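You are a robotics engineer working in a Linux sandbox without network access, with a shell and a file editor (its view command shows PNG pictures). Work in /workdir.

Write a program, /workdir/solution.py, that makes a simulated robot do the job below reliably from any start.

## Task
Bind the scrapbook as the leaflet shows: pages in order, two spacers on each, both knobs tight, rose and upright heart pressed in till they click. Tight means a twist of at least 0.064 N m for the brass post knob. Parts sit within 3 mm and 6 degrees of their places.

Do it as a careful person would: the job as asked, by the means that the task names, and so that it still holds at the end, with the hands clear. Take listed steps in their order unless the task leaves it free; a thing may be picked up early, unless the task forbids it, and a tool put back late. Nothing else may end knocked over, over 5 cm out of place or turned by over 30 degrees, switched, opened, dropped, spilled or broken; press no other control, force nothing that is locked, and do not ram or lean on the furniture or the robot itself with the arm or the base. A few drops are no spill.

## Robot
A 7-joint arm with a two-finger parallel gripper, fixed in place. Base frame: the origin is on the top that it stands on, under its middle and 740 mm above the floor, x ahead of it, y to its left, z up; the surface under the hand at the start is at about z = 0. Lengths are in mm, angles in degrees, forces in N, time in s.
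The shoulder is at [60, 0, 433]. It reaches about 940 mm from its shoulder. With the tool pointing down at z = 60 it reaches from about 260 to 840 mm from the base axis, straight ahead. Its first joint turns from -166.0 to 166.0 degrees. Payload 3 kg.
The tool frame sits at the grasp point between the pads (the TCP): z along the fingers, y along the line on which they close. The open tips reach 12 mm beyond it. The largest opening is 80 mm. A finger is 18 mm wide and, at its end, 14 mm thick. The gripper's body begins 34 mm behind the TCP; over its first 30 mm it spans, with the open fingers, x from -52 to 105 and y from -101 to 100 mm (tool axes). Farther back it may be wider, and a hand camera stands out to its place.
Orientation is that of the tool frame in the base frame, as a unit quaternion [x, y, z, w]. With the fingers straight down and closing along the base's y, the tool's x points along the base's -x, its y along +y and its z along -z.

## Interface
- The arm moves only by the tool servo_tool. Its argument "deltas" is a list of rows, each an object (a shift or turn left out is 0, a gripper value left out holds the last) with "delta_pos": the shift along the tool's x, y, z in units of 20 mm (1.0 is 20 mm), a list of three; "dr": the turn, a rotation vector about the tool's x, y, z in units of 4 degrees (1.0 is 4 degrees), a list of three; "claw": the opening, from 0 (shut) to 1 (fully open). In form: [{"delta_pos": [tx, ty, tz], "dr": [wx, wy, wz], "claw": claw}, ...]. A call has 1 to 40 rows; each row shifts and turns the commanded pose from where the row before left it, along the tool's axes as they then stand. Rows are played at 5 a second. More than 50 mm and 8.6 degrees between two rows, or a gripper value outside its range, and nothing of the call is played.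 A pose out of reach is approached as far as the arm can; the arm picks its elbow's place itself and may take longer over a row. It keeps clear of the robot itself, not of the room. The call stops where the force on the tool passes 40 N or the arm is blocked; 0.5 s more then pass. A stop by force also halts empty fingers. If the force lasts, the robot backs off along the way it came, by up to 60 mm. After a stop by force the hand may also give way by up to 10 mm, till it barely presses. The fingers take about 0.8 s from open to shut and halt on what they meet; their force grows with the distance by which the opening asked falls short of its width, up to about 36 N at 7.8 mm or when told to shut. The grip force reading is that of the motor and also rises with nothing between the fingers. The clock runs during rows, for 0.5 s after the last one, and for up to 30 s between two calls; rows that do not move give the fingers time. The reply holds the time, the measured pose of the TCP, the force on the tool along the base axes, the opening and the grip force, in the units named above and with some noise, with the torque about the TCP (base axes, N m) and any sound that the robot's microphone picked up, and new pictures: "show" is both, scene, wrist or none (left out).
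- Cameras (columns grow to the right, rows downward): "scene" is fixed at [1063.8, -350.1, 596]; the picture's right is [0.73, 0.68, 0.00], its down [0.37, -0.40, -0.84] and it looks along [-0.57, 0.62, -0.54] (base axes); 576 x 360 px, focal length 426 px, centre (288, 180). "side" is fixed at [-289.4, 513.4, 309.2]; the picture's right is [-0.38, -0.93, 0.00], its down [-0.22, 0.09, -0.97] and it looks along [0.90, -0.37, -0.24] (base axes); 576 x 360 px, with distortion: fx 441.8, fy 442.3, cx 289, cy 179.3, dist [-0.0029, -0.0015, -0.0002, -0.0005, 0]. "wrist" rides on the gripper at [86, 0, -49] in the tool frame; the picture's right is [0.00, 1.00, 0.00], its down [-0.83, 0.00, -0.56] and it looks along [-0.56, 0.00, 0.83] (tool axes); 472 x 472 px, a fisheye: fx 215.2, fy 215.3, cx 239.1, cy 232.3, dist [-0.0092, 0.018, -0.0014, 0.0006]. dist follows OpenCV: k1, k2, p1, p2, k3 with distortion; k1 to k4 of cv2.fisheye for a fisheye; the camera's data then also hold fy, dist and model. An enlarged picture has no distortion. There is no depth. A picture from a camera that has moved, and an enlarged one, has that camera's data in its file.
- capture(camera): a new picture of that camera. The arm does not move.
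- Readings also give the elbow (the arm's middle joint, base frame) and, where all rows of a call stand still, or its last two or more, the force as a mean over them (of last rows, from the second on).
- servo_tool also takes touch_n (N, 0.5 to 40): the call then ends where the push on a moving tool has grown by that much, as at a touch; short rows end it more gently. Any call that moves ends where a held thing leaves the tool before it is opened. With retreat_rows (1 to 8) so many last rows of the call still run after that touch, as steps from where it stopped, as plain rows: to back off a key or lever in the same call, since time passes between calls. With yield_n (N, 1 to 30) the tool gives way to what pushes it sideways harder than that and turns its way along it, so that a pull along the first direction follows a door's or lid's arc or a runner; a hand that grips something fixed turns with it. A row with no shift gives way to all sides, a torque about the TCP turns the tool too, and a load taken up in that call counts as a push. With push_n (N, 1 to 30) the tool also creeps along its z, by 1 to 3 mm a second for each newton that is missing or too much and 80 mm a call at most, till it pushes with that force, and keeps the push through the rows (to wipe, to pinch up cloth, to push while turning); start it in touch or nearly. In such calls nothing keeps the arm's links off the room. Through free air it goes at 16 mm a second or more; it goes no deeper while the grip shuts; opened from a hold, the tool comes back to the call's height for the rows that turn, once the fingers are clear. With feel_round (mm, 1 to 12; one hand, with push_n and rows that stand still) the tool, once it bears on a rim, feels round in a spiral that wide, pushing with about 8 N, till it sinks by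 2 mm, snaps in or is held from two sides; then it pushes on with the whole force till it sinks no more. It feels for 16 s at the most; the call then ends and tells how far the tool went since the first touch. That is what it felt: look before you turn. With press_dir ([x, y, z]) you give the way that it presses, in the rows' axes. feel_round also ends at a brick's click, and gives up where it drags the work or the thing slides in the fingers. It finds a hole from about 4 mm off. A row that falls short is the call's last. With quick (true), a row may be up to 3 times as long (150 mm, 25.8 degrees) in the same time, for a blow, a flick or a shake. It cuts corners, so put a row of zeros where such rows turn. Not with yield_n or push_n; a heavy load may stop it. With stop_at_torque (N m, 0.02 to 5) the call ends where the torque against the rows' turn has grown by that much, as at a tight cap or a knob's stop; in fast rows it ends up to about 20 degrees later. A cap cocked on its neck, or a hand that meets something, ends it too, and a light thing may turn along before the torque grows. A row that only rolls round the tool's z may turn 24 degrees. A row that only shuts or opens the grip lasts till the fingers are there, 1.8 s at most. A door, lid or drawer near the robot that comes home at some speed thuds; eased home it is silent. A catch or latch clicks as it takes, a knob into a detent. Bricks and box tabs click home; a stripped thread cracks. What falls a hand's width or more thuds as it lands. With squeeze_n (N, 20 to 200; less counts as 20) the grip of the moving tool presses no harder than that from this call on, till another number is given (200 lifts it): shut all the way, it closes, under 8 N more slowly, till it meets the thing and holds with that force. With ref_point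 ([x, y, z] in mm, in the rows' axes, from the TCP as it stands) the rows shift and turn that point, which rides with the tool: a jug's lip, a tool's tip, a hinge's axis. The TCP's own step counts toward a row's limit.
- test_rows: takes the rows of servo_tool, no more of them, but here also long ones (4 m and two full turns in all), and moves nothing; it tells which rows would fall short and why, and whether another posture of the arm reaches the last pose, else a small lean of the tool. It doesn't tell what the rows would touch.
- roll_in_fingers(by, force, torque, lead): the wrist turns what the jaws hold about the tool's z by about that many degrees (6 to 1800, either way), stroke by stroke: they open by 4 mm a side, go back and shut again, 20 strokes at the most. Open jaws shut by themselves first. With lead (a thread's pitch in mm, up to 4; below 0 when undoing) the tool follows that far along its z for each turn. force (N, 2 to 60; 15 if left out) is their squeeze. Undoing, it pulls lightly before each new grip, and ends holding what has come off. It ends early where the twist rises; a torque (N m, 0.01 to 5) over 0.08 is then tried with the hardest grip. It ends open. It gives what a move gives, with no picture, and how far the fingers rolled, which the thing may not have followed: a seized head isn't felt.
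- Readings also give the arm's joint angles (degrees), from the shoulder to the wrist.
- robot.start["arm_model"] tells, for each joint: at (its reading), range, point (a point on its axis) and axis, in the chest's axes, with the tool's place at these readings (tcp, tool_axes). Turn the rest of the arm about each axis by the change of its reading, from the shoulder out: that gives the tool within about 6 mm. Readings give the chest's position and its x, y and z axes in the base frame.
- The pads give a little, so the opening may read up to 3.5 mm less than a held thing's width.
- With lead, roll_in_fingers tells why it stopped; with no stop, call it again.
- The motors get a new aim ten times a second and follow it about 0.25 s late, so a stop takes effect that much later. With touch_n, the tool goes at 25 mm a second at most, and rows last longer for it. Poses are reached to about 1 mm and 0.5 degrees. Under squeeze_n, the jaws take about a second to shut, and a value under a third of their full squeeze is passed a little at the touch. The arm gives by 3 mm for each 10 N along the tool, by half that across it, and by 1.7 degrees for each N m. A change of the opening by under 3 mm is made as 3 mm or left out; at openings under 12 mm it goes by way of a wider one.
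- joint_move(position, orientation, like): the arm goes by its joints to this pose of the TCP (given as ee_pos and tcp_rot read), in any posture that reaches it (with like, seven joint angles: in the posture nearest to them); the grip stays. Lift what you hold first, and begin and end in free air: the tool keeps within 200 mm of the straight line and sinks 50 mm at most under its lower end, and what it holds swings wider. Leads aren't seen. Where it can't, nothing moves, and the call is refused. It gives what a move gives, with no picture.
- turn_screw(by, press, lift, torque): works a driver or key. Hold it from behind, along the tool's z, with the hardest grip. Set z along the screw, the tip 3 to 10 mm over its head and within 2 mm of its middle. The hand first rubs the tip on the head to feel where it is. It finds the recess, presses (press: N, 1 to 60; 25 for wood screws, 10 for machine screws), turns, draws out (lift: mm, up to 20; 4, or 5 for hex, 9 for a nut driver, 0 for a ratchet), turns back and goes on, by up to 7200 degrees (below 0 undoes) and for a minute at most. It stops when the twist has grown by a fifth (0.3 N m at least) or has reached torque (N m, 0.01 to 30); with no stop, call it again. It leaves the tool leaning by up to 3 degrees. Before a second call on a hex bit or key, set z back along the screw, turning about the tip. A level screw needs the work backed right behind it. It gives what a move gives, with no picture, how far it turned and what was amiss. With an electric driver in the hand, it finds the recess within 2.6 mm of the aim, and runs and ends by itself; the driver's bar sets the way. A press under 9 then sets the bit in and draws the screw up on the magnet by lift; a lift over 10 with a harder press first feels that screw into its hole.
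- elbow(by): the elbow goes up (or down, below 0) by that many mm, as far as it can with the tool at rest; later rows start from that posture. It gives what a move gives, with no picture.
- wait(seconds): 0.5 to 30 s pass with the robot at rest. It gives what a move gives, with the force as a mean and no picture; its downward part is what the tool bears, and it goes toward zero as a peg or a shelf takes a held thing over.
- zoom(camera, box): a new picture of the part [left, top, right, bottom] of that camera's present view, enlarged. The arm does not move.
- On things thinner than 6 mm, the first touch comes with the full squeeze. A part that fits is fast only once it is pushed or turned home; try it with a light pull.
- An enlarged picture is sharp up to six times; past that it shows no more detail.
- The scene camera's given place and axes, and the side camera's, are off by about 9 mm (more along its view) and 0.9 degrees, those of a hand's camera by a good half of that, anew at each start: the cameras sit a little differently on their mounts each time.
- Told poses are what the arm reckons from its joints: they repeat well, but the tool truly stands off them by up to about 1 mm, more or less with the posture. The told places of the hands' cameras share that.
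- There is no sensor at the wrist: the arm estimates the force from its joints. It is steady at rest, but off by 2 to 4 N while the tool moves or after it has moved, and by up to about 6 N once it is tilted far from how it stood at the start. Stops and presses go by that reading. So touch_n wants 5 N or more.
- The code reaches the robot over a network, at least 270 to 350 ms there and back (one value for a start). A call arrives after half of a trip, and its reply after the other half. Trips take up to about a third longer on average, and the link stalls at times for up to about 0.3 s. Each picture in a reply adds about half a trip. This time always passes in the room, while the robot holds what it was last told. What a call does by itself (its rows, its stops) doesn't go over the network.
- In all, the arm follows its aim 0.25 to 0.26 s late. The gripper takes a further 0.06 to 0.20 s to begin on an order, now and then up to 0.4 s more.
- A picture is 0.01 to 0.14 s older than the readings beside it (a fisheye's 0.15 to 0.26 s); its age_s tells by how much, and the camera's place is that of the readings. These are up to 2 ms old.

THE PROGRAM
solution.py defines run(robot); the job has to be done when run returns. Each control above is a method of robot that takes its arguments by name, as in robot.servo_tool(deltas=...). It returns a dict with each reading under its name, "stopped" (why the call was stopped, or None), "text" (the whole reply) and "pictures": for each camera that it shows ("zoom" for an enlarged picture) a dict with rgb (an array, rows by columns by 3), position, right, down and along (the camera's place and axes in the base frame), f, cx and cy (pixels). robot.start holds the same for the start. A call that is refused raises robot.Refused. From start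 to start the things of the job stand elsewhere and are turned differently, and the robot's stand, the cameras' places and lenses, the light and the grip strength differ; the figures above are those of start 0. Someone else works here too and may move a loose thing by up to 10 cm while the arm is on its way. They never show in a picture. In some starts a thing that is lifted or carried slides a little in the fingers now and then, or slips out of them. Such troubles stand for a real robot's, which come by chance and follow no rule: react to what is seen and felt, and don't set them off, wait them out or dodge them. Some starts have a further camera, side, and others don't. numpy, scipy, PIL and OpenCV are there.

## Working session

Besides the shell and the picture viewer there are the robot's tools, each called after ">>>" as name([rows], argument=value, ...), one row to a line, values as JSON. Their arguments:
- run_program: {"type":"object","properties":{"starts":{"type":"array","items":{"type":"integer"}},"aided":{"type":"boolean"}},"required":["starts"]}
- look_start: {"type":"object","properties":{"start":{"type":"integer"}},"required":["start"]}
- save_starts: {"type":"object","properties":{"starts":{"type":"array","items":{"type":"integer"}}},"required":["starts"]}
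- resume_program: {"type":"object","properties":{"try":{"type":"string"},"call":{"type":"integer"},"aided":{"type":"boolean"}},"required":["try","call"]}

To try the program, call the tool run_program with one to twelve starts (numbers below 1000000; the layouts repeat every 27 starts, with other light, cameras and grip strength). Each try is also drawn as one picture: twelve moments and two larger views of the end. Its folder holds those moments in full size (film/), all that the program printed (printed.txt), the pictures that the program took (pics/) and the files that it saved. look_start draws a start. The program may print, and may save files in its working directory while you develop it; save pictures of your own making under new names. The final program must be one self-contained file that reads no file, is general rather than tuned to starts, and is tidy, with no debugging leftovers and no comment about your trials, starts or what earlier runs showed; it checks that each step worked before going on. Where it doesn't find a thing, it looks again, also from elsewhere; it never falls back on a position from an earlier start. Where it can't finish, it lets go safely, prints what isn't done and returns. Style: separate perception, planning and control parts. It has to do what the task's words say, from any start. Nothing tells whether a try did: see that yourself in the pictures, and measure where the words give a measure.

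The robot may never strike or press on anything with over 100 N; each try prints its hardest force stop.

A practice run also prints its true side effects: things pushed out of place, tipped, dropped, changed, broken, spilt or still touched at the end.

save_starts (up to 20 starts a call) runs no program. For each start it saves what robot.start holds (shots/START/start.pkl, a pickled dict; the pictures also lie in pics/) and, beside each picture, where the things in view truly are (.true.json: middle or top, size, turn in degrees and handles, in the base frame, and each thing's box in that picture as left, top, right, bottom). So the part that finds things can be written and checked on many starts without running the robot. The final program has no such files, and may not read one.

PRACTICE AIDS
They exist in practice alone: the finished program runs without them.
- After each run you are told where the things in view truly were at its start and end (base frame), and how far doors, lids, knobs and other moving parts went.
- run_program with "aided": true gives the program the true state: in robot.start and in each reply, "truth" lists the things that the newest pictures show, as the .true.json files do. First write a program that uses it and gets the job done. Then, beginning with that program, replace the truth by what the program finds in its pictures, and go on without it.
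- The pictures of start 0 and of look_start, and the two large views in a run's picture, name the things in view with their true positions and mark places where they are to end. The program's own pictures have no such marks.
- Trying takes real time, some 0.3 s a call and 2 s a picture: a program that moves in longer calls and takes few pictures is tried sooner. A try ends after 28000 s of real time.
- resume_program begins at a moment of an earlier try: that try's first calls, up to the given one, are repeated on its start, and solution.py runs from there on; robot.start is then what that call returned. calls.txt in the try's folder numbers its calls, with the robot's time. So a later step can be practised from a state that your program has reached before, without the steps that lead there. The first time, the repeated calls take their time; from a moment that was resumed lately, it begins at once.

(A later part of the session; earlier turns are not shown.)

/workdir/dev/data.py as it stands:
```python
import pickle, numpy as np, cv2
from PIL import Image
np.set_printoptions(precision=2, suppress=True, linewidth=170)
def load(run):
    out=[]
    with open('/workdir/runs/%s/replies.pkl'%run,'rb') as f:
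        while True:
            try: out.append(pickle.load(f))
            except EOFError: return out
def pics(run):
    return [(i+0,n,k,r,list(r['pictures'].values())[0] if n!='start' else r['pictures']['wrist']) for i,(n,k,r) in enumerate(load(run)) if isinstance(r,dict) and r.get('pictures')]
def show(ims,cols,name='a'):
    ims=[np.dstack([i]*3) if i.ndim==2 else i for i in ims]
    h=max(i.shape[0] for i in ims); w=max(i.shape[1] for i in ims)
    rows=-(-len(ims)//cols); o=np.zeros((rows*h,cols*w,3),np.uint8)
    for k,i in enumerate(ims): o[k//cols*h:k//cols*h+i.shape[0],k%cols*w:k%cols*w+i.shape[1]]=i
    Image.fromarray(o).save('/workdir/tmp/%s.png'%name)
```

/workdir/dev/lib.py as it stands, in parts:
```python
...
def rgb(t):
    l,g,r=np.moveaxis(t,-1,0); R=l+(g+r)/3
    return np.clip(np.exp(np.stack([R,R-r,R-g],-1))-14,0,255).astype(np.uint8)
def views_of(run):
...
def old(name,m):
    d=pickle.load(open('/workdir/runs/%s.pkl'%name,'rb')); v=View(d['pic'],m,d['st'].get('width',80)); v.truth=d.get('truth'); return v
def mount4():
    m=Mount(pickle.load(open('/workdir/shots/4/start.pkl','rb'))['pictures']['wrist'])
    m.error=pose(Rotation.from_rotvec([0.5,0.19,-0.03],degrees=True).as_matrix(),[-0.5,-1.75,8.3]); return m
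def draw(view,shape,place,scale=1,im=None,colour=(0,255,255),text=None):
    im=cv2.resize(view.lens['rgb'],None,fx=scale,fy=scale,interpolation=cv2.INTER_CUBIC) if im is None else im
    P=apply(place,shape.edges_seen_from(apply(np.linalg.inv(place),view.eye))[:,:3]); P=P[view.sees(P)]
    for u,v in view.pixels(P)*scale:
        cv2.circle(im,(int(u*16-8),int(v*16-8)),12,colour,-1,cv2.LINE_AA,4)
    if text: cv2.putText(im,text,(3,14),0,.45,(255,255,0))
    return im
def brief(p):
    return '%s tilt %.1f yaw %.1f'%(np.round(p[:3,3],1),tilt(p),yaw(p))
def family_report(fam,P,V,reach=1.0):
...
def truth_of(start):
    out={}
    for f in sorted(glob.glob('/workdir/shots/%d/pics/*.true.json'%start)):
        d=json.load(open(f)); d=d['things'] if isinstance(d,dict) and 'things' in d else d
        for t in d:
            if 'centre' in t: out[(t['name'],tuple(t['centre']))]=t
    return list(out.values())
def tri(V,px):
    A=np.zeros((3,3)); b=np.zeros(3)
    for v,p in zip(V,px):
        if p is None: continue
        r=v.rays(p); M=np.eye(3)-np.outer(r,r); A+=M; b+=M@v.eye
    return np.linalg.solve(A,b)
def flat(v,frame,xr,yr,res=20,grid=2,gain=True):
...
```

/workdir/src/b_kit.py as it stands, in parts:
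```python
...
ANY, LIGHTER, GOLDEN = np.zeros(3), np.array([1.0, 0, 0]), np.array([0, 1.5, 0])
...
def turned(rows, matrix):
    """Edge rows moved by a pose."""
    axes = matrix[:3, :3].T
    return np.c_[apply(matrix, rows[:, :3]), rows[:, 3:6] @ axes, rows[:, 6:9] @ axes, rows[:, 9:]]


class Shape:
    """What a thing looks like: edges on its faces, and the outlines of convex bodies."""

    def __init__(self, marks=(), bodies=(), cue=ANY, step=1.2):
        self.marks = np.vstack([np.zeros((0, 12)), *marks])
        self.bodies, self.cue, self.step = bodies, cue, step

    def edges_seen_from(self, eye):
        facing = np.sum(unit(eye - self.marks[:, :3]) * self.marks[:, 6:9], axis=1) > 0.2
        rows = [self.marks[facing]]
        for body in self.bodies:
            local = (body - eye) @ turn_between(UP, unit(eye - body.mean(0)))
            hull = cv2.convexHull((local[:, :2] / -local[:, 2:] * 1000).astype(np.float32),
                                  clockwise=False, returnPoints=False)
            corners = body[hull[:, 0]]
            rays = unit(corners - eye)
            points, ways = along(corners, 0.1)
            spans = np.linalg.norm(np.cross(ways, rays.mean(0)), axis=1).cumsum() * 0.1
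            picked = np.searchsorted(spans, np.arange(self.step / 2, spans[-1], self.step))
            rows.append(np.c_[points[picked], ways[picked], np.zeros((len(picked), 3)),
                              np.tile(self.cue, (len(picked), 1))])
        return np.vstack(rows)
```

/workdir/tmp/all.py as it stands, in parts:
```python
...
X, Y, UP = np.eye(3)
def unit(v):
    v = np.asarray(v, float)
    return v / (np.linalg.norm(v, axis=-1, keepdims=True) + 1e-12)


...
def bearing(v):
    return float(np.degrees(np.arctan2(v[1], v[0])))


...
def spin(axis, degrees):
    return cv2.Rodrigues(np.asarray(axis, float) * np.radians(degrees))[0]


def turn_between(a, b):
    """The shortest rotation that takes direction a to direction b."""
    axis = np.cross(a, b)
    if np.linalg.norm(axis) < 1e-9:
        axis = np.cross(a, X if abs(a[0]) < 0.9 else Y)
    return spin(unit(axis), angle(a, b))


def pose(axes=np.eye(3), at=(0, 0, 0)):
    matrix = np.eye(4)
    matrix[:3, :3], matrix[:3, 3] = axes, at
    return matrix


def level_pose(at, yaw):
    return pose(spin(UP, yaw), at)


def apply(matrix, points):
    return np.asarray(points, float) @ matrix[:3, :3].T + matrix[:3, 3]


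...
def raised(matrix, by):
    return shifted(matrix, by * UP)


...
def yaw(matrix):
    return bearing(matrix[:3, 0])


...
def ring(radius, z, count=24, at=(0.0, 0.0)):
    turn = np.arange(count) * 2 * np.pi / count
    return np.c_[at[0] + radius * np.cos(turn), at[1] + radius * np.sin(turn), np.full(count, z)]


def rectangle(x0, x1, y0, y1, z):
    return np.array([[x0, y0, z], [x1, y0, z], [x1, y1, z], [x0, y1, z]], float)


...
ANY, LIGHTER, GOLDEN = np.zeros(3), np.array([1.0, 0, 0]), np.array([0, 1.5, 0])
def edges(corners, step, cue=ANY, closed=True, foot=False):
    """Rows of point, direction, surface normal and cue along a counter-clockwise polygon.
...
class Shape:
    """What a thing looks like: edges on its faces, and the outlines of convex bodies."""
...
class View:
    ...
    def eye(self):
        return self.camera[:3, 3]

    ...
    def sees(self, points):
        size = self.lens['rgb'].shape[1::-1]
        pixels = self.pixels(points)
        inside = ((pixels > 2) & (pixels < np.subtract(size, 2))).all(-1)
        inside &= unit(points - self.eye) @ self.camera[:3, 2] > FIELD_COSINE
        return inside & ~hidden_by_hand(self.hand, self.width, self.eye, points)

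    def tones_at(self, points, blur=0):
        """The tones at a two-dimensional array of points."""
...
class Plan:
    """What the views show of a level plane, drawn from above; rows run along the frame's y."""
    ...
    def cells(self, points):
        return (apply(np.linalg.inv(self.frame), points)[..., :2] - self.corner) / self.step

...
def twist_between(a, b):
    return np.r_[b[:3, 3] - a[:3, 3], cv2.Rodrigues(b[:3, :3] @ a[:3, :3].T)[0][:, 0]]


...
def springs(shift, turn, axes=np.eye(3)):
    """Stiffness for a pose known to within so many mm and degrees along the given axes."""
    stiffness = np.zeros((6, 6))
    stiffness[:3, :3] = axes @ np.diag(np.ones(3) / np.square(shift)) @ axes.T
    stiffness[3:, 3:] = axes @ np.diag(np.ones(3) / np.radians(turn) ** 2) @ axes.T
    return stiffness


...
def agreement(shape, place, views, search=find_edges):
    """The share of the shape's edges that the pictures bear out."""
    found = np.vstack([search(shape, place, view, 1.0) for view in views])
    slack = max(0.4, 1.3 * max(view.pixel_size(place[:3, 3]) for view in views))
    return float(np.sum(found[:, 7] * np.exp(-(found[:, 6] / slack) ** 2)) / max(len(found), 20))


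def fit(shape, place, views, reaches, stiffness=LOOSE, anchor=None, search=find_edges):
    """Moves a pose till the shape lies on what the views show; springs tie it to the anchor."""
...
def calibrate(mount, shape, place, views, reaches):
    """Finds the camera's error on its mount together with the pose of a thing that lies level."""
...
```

View /workdir/tmp/a.png

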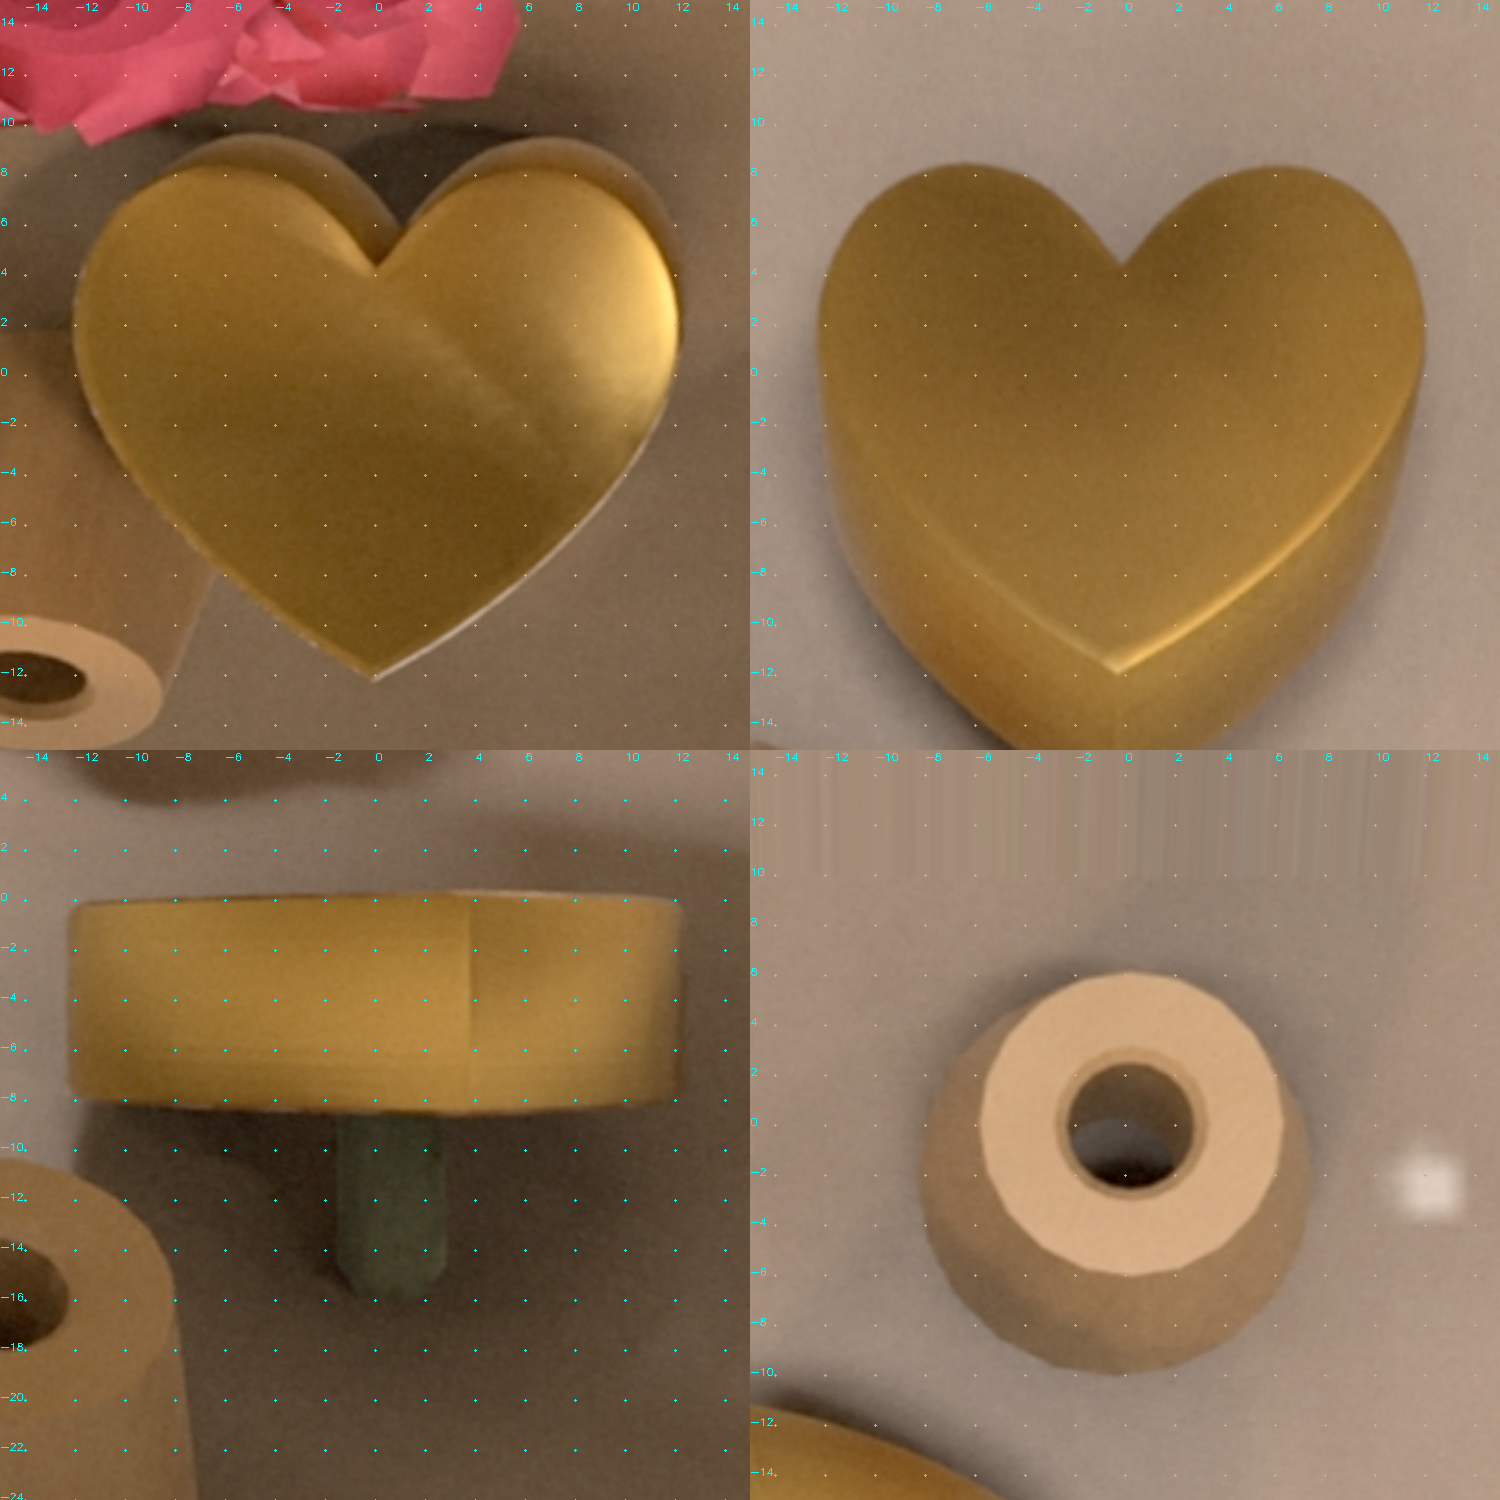

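```bash
cd /workdir/dev && cat > m4.py <<'EOF'
from lib import *
m=mount4()
V=[old('006_start4/k%d'%i,m) for i in range(2)]
def side(v,at):
    d=v.eye-at; d[2]=0; d=unit(d); return pose(np.array([np.cross(UP,d),UP,d]).T,at)
body=np.vstack([ring(11,-8,12),ring(11,4.5),ring(9.8,7),ring(5,7.8)])
sh=Shape([],[body],GOLDEN)
P=fit(sh,level_pose([698,210,19],0),V,(3,2,1,1,.6)); print(brief(P),agreement(sh,P,V))
ims=[draw(v,sh,P,1.3) for v in V]
v=old('009_start4/kn3',m); Q=fit(sh,level_pose([522,223,82.5],0),[v],(3,2,1,1,.6),springs(3,1),level_pose([522,223,82.5],0)); print(brief(Q),agreement(sh,Q,[v])); ims.append(draw(v,sh,Q,1.3))
ims.append(flat(V[1],side(V[1],P[:3,3]),(-15,15),(-16,16),20))
sp=Shape([edges(ring(7.5,4),1.2),edges(ring(4.3,4),1.2),edges(ring(3.5,3.2),1.2)],[np.vstack([ring(8,3.5),ring(8,-3.5),ring(7.5,4),ring(7.5,-4)])])
a=tri(V,[(1337-944,785-472),(1808-1416,737-472)]); print(a)
P=fit(sp,level_pose(a-[0,0,4],0),V,(1.5,1,.6,.4)); print(brief(P),agreement(sp,P,V))
family_report({'o':edges(ring(7.5,4),1.2),'c':edges(ring(4.3,4),1.2),'b':edges(ring(3.5,3.2),1.2),'s':Shape([],sp.bodies)},P,V,.3)
ims+=[draw(v,sp,P,1.3) for v in V[1:]]
ims.append(flat(V[0],raised(P,4),(-12,12),(-12,12),25,1))
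show(ims,3)
EOF
python m4.py
```

```text
[698.3 209.9  17.6] tilt 0.4 yaw -0.6 0.7043397214346007
[523.3 224.7  80.1] tilt 0.1 yaw -0.0 0.6561300450992046
[661.48 223.4   18.72]
[661.2 223.9  15.1] tilt 0.9 yaw 1.9 0.7508397177166676
       o d(+x,-x,+y,-y,z) [ 0.01 -0.24  0.11  0.03 -0.07] res 0.06 distinct 0.87
       c d(+x,-x,+y,-y,z) [-0.08  0.02 -0.05  0.02  0.  ] res 0.07 distinct 0.82
       b d(+x,-x,+y,-y,z) [ 0.06  0.05 -0.04 -0.02  0.14] res 0.09 distinct 0.99
       s d(+x,-x,+y,-y,z) [ 0.01  0.02  0.05 -0.08 -0.02] res 0.07 distinct 0.93
```

View /workdir/tmp/a.png

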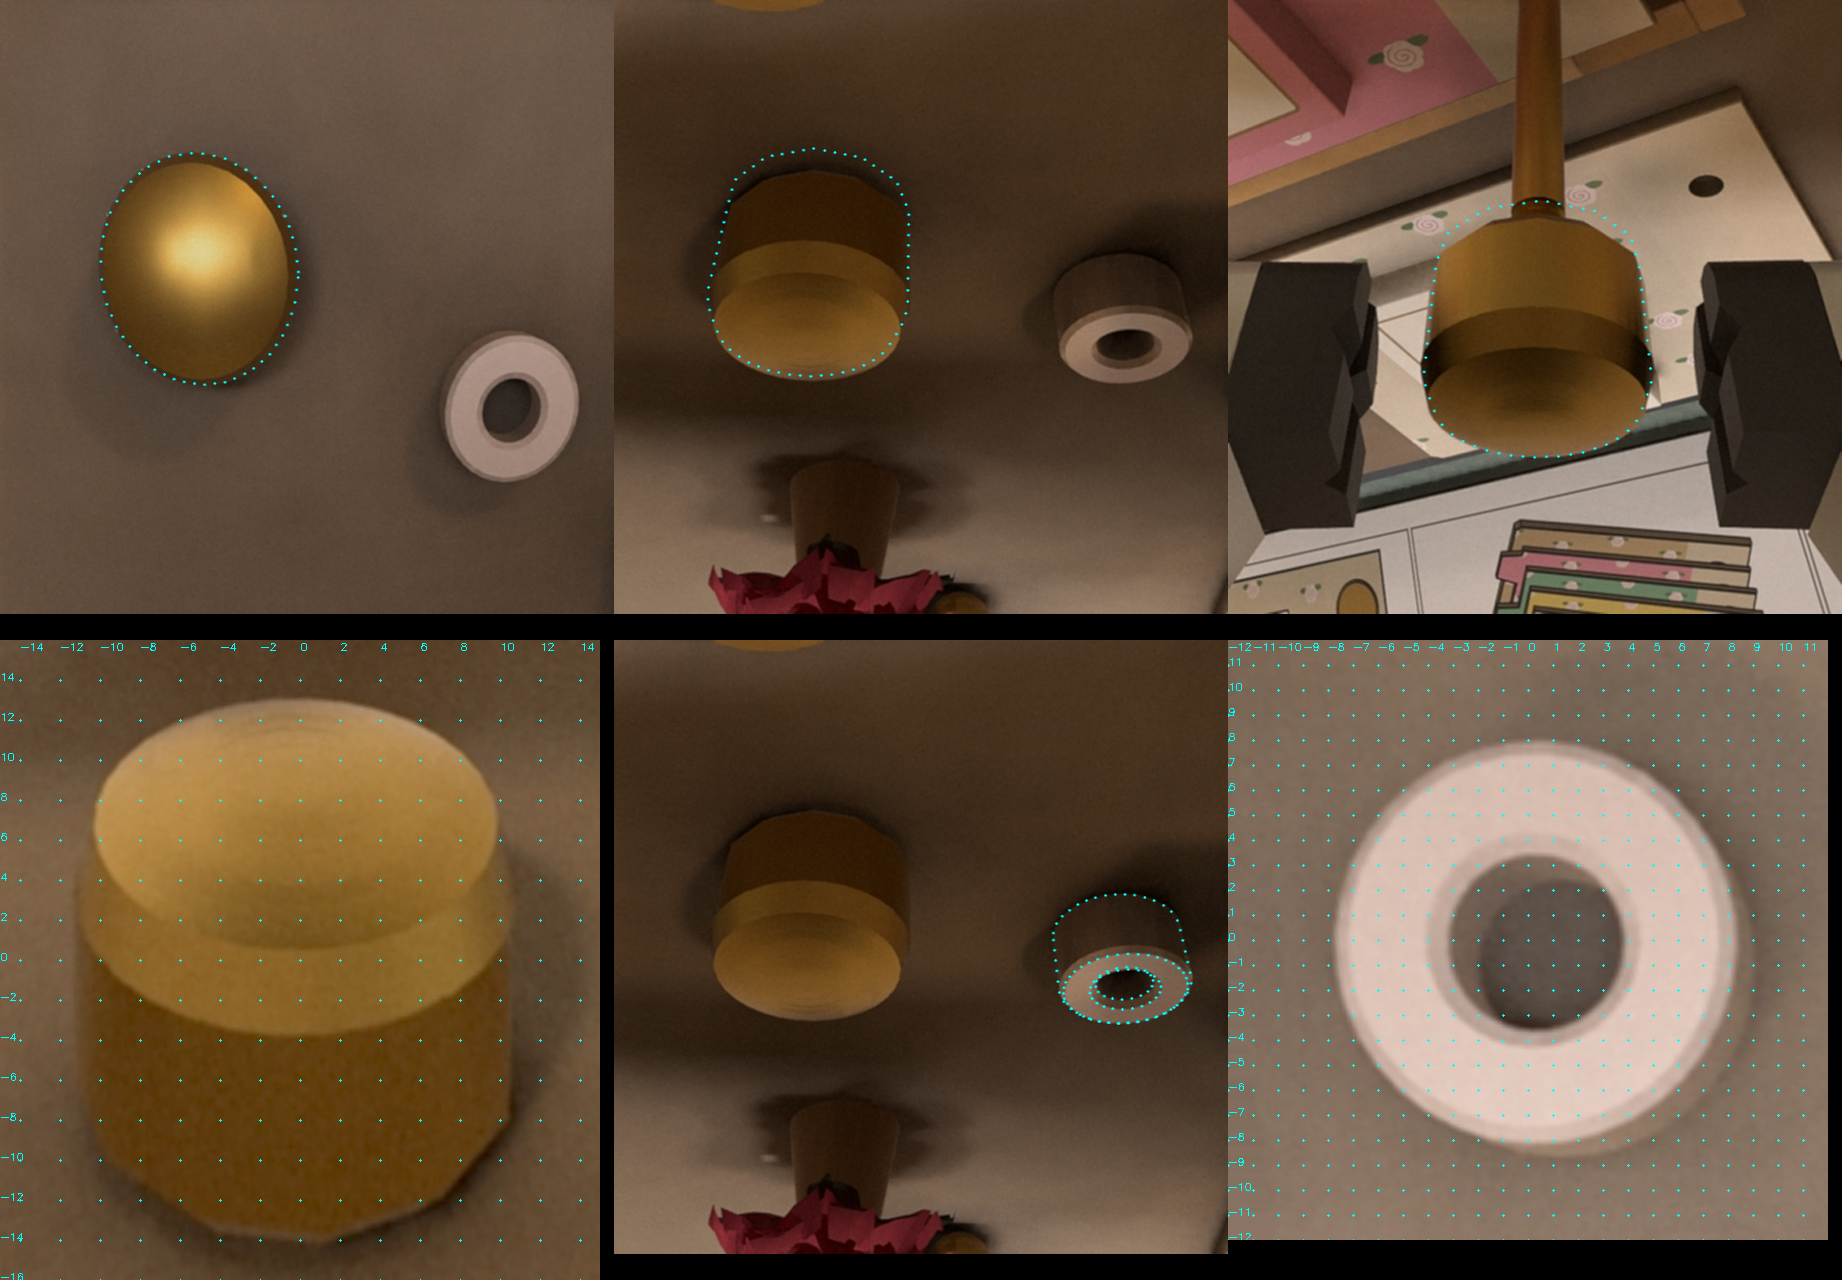

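```bash
cd /workdir && python - <<'EOF'
s=open('src/b_kit.py').read()
a=s.index('class Shape:')
s=s[:a]+'''class Shape:
    """What a thing looks like: edges on its faces, and the outlines of convex bodies.

    A stretch of outline longer than the gap only bridges a hollow, and is no edge.
    """

    def __init__(self, marks=(), bodies=(), cue=ANY, step=1.2, gap=np.inf):
        self.marks = np.vstack([np.zeros((0, 12)), *marks])
        self.bodies, self.cue, self.step, self.gap = bodies, cue, step, gap

    def edges_seen_from(self, eye):
        facing = np.sum(unit(eye - self.marks[:, :3]) * self.marks[:, 6:9], axis=1) > 0.2
        rows = [self.marks[facing]]
        for body in self.bodies:
            local = (body - eye) @ turn_between(UP, unit(eye - body.mean(0)))
            flat = (local[:, :2] / local[:, 2:] * local[:, 2].mean()).astype(np.float32)
            first = cv2.convexHull(flat, clockwise=False, returnPoints=False)[:, 0]
            second = np.roll(first, -1)
            spans = np.linalg.norm(flat[second] - flat[first], axis=1)
            spots = np.arange(self.step / 2, spans.sum(), self.step)
            side = np.minimum(np.searchsorted(spans.cumsum(), spots), len(spans) - 1)
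            ways = body[second[side]] - body[first[side]]
            points = body[second[side]] - ways * ((spans.cumsum()[side] - spots) / spans[side])[:, None]
            outline = np.c_[points, unit(ways), 0 * ways, np.tile(self.cue, (len(ways), 1))]
            rows.append(outline[spans[side] < self.gap])
        return np.vstack(rows)


def lathe(*profile, at=(0.0, 0.0)):
    """Points of a round body, from pairs of radius and height."""
    return np.vstack([ring(radius, z, at=at) for radius, z in profile])


FLIPPED = pose(spin(Y, 180))

# The book's frame lies on the mat midway between the posts; x runs to the tabs, y to the leaflet.
# A sheet's frame lies likewise on its underside, midway between its holes.
MAT_TOP, POST_TOP, POST_Y = 11.0, 66.0, 28.0
PAGE_THICK, COVER_THICK, BLOCK_THICK, SPACER_THICK = 2.4, 4.0, 8.0, 8.0
BLOCK = (37, 83, -33, 33)
CARD = (42.35, 77.65, -27.6, 27.6)
PAGE = (-11.9, 107.9, -44.8, 44.8)
COVER = (-14.9, 110.9, -47.9, 47.9)
JIG = (-23.7, 119.7, -56.7, 56.7)
SPINE_X = 16.0
SOCKETS = {'heart': (60.0, 21.1), 'rose': (60.0, -12.0)}


def block_edges(thick):
    top = thick + BLOCK_THICK
    return [edges(rectangle(*CARD, top), 4, LIGHTER), edges(rectangle(*BLOCK, top), 4),
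            edges(rectangle(*BLOCK, thick), 4, foot=True)]


def sheet_edges(outline, thick):
    holes = [edges(ring(3.35, thick, at=(0, y)), 2, -LIGHTER) for y in (-POST_Y, POST_Y)]
    return [*block_edges(thick), *holes, edges(rectangle(*outline, thick), 4),
            edges(rectangle(*outline, 0), 6, foot=True)]


def spine_edge(z):
    return edges([[SPINE_X, -44, z], [SPINE_X, 44, z]], 3, closed=False)


POSTS = [lathe((2.85, 13), (2.85, POST_TOP - 1), (2, POST_TOP), at=(0, y)) for y in (-POST_Y, POST_Y)]
BOOK_SHAPE = Shape([*block_edges(COVER_THICK), spine_edge(COVER_THICK), edges(rectangle(*JIG, 6.2), 4),
                    edges(rectangle(-15.9, 111.9, -48.9, 48.9, 6), 4, -LIGHTER)], POSTS, GOLDEN, 2.5)
PAGE_SHAPE = Shape([*sheet_edges(PAGE, PAGE_THICK), spine_edge(PAGE_THICK)])
COVER_SHAPE = Shape(sheet_edges(COVER, COVER_THICK) + [
    edges(ring(radius, COVER_THICK + BLOCK_THICK, at=at), 2, cue)
    for at in SOCKETS.values() for radius, cue in ((2.2, -LIGHTER), (3.6, GOLDEN))])

# Spacer and knob have their frame in their middle; heart and rose have it where the pin begins.
SPACER_BODY = lathe((7.5, -4), (8, -3.5), (8, 3.5), (7.5, 4))
SPACER_FACE = np.vstack([edges(ring(7.55, 4), 1.5), edges(ring(4.3, 4), 1.5),
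                         edges(ring(3.5, 3.3), 1.5)])
SPACER_SHAPE = Shape([SPACER_FACE, turned(SPACER_FACE, FLIPPED)], [SPACER_BODY])
KNOB_BODY = lathe((10.8, -8), (10.8, 2.5), (10.05, 5.9), (5, 7.3))
KNOB_SHAPE = Shape([edges(ring(10.05, 5.9), 2), edges(ring(10.8, 2.5), 2, foot=True),
                    turned(np.vstack([edges(ring(10.8, 8), 2), edges(ring(3, 8), 1.5)]), FLIPPED)],
                   [KNOB_BODY], GOLDEN)
HEART_HALF = np.array([[0, -10.3], [2, -9.1], [4, -7.8], [6, -6.2], [8, -4.3], [10, -1.7], [11.3, 0.7],
                       [11.9, 2.4], [12.1, 4], [11.7, 6.3], [10.5, 8.3], [8.7, 9.7], [6.2, 10.3],
                       [4, 9.9], [2, 8.6], [0, 6.3]])
HEART_RIM = np.c_[np.vstack([HEART_HALF, HEART_HALF[-2:0:-1] * [-1, 1]]), np.zeros(30)]
HEART_BODY = np.vstack([HEART_RIM, HEART_RIM + 8 * UP])
HEART_SHAPE = Shape([edges(HEART_RIM + 8 * UP, 1.5), turned(edges(HEART_RIM, 1.5), FLIPPED)],
                    [HEART_BODY], GOLDEN, gap=9)
PIN = lathe((1.2, -8), (2.15, -7), (2.15, 0))
STAND_BODY = lathe((8, 0), (6, 13))
STAND_SHAPE = Shape([edges(ring(6, 13), 1.5), edges(ring(2.5, 12.5), 1.2, -LIGHTER)], [STAND_BODY])
'''
open('src/b_kit.py','w').write(s)
EOF
cd dev && cat > m5.py <<'EOF'
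from lib import *
ims=[]; out={}
for s in (0,2,3,5,6,7,9,13):
    m,V,L=views_of('011_start%d'%s)
    T={t['name']:t for t in truth_of(s)}
    c=np.array(T['front cover']['centre']); v=np.array(T['blue album page']['centre'])+T['green album page']['centre']-np.array(T['pink album page']['centre'])-T['yellow album page']['centre']
    K=level_pose([c[0],c[1],11],round(bearing(v)/45)*45)@pose(at=(-48,-126,0))
    best=max((fit(BOOK_SHAPE,K@pose(at=(dx,dy,0)),V[2:3],(10,8,6,4,3),springs((20,20,1),(1,1,10)),K) for dx in (-12,0,12) for dy in (-36,-24,-12,0,12)),key=lambda p:agreement(BOOK_SHAPE,p,V[2:3]))
    B=calibrate(m,BOOK_SHAPE,level_pose([*best[:2,3],11],yaw(best)),V[1:],(8,6,4,3,2,2))
    print(s,brief(B),round(agreement(BOOK_SHAPE,B,V[1:]),2),twist_between(np.eye(4),m.error)*[1,1,1,57.3,57.3,57.3]); out[s]=(B,m.error)
    p=Plan(V[1:],B,(-400,500),(-240,300),1); im=rgb(p.tones)
    cv2.polylines(im,[p.cells(apply(B,rectangle(-290,386,-83,185,0))).astype(np.int32)],True,(0,255,255))
    cv2.polylines(im,[p.cells(apply(B,rectangle(-147,253,210,290,0))).astype(np.int32)],True,(0,255,255))
    for a in ((176,80),(176,145)): cv2.circle(im,tuple(p.cells(apply(B,[*a,0])).astype(int)),10,(0,255,255))
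    ims.append(im[::-1][:470])
pickle.dump(out,open('/workdir/tmp/books.pkl','wb'))
show(ims,2)
EOF
python m5.py
```

```text
0 [426.3 196.   11. ] tilt 0.0 yaw -0.1 0.66 [ 0.21 -1.09  3.36  0.45 -0.08 -0.42]
2 [551.1 195.5  11. ] tilt 0.0 yaw -135.2 0.71 [ -0.16   3.94 -11.56   0.45  -0.01  -0.19]
3 [520.1 102.4  11. ] tilt 0.0 yaw -0.1 0.71 [-0.11  0.33 -0.02  0.18  0.3   0.15]
5 [ 524.9 -246.3   11. ] tilt 0.0 yaw 179.9 0.7 [ 0.06 -0.69  1.56 -0.01 -0.4   0.34]
6 [306.4 431.7  11. ] tilt 0.0 yaw 44.8 0.65 [ 1.01 -1.1  -3.35 -0.37  0.52  0.4 ]
7 [423.5 242.1  11. ] tilt 0.0 yaw -0.0 0.68 [ 0.25  1.16 -3.43 -0.17 -0.47 -0.24]
9 [422.7 141.5  11. ] tilt 0.0 yaw 0.1 0.61 [-0.41  0.3  -0.89  0.2   0.08 -0.18]
13 [425.1 245.4  11. ] tilt 0.0 yaw -0.1 0.67 [  0.67   3.57 -10.94  -0.08  -0.14   0.26]
```

View /workdir/tmp/a.png

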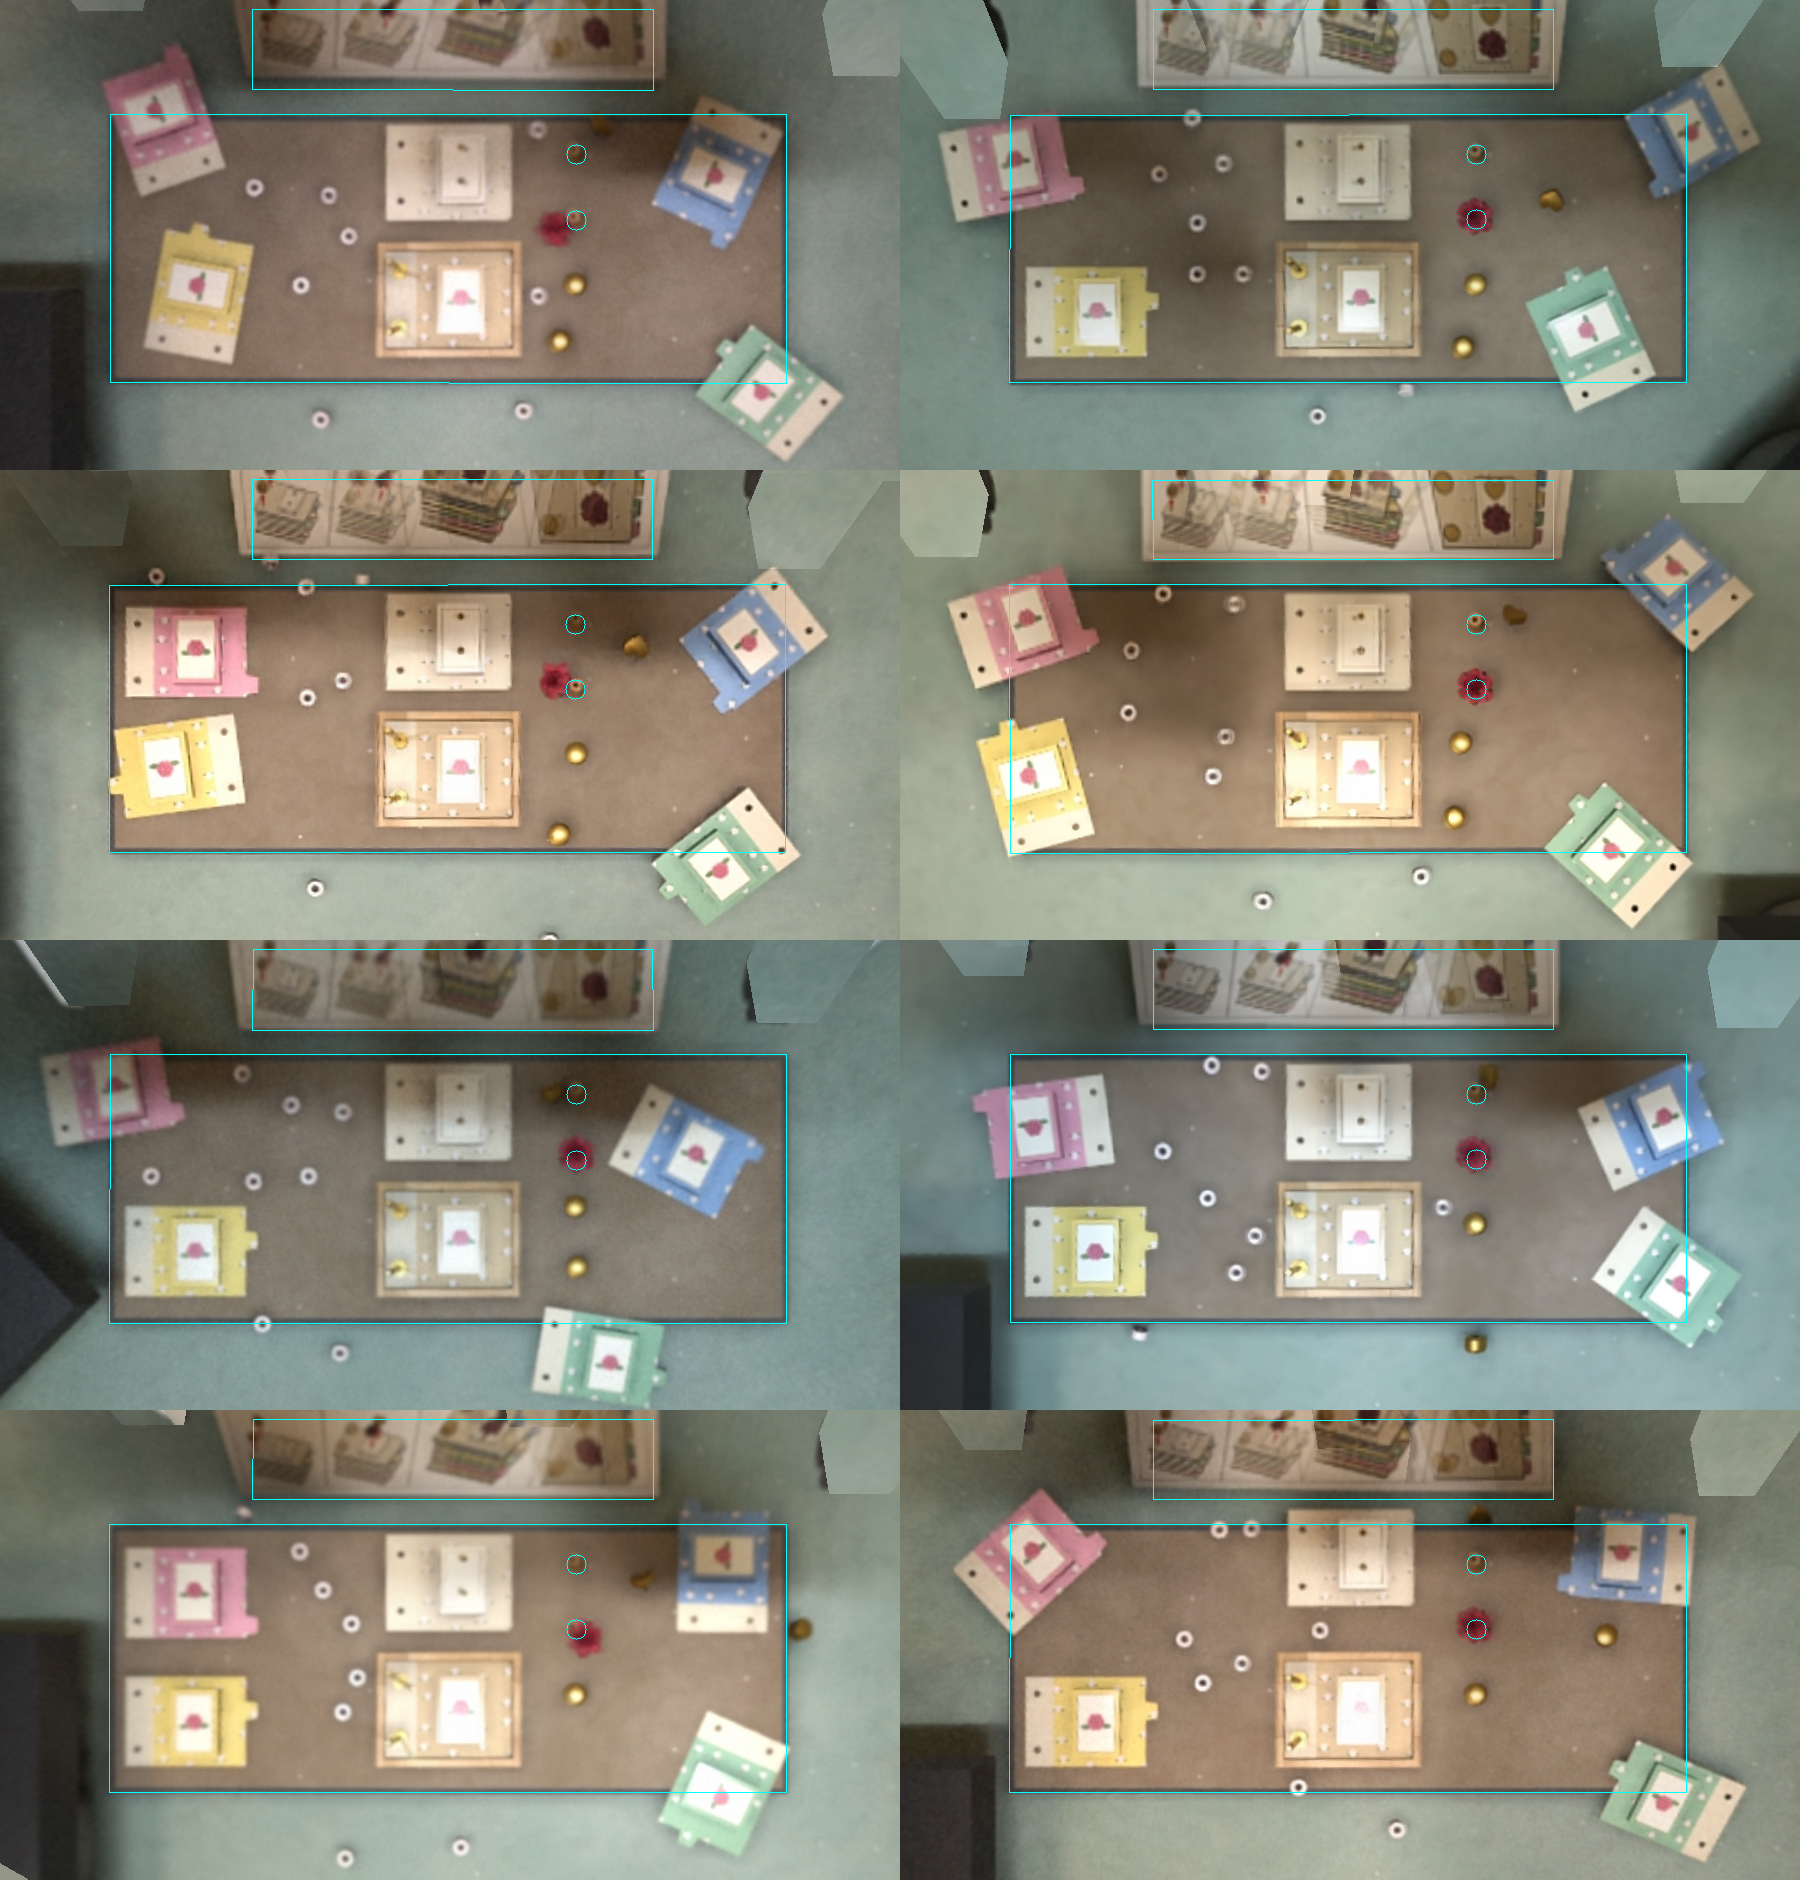

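```bash
cd /workdir/dev && cat > m6.py <<'EOF'
from lib import *
books=pickle.load(open('/workdir/tmp/books.pkl','rb'))
ims=[]
for s in books:
    m,V,L=views_of('011_start%d'%s); B,m.error=books[s]
    # plane sweep by photo consistency
    best=[]
    for lean in np.arange(14,42,2):
      for y in np.arange(196,236,2):
        F=B@pose(spin(X,90-lean),(48,y,-11))
        xs,ys=np.meshgrid(np.arange(-190,190,2.),np.arange(10,200,2.)); P=apply(F,np.dstack([xs,ys,0*xs]))
        if lean==14 and y==196: S=[v.sees(P) for v in V]
        T=[v.tones_at(P)[...,0] for v in V]; T=[t-cv2.GaussianBlur(t,(0,0),4) for t in T]
        sc=0
        for i,j in itertools.combinations(range(4),2):
            k=cv2.erode((S[i]&S[j]).astype(np.uint8),np.ones((15,15)))>0
            if k.sum()>300: sc+=np.corrcoef(T[i][k],T[j][k])[0,1]
        best.append((sc,lean,y))
    sc,lean,y=max(best); print(s,sorted(best)[-3:])
    F=B@pose(spin(X,90-lean),(48,y,-11))
    ims.append(flat(V[2],F,(-230,230),(-20,120),2,20,False))
    mat=edges(rectangle(-290,386,-83,185,0),6)
    family_report({'mat':mat},B,V[1:],3)
show(ims,2)
EOF
python m6.py
```

```text
0 [(np.float64(4.498406861869296), np.int64(32), np.int64(218)), (np.float64(4.540337389845468), np.int64(30), np.int64(220)), (np.float64(4.624496029307996), np.int64(30), np.int64(222))]
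     mat d(+x,-x,+y,-y,z) [ 1.53 -1.47 -0.38 -1.54 -1.44] res 0.32 distinct 0.83
2 [(np.float64(2.5219373262037266), np.int64(30), np.int64(214)), (np.float64(2.542844565114351), np.int64(28), np.int64(218)), (np.float64(2.564685130584351), np.int64(30), np.int64(216))]
     mat d(+x,-x,+y,-y,z) [ 0.44 -1.44 -0.34 -1.21 -0.65] res 0.45 distinct 0.86
3 [(np.float64(2.66955213034364), np.int64(32), np.int64(198)), (np.float64(2.7012817625795376), np.int64(30), np.int64(204)), (np.float64(2.7565443670964385), np.int64(30), np.int64(202))]
     mat d(+x,-x,+y,-y,z) [-0.96 -1.03 -0.81 -1.21  0.63] res 0.46 distinct 0.88
5 [(np.float64(4.082729669754395), np.int64(30), np.int64(210)), (np.float64(4.093642375961242), np.int64(28), np.int64(214)), (np.float64(4.255464061397035), np.int64(30), np.int64(212))]
     mat d(+x,-x,+y,-y,z) [ 1.65 -1.37  0.16 -1.57 -0.9 ] res 0.37 distinct 0.79
6 [(np.float64(2.8090208576908013), np.int64(40), np.int64(202)), (np.float64(2.8112599214690412), np.int64(38), np.int64(202)), (np.float64(2.838919889458268), np.int64(40), np.int64(200))]
     mat d(+x,-x,+y,-y,z) [ 1.99 -1.25 -0.05 -1.46 -1.22] res 0.43 distinct 0.78
7 [(np.float64(4.17858564534788), np.int64(32), np.int64(212)), (np.float64(4.205453312237646), np.int64(32), np.int64(214)), (np.float64(4.312935026534714), np.int64(30), np.int64(216))]
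     mat d(+x,-x,+y,-y,z) [ 1.79 -2.29  0.29 -1.57 -1.2 ] res 0.37 distinct 0.86
9 [(np.float64(3.393822951364884), np.int64(36), np.int64(204)), (np.float64(3.4111798528367863), np.int64(38), np.int64(204)), (np.float64(3.448971155836), np.int64(36), np.int64(206))]
     mat d(+x,-x,+y,-y,z) [ 1.75 -0.85 -0.5  -1.24 -1.5 ] res 0.46 distinct 0.7
13 [(np.float64(4.34273962565222), np.int64(32), np.int64(216)), (np.float64(4.348969832353958), np.int64(34), np.int64(212)), (np.float64(4.37578592811529), np.int64(34), np.int64(214))]
     mat d(+x,-x,+y,-y,z) [ 1.98 -1.77  0.2  -1.38 -0.94] res 0.54 distinct 0.75
```

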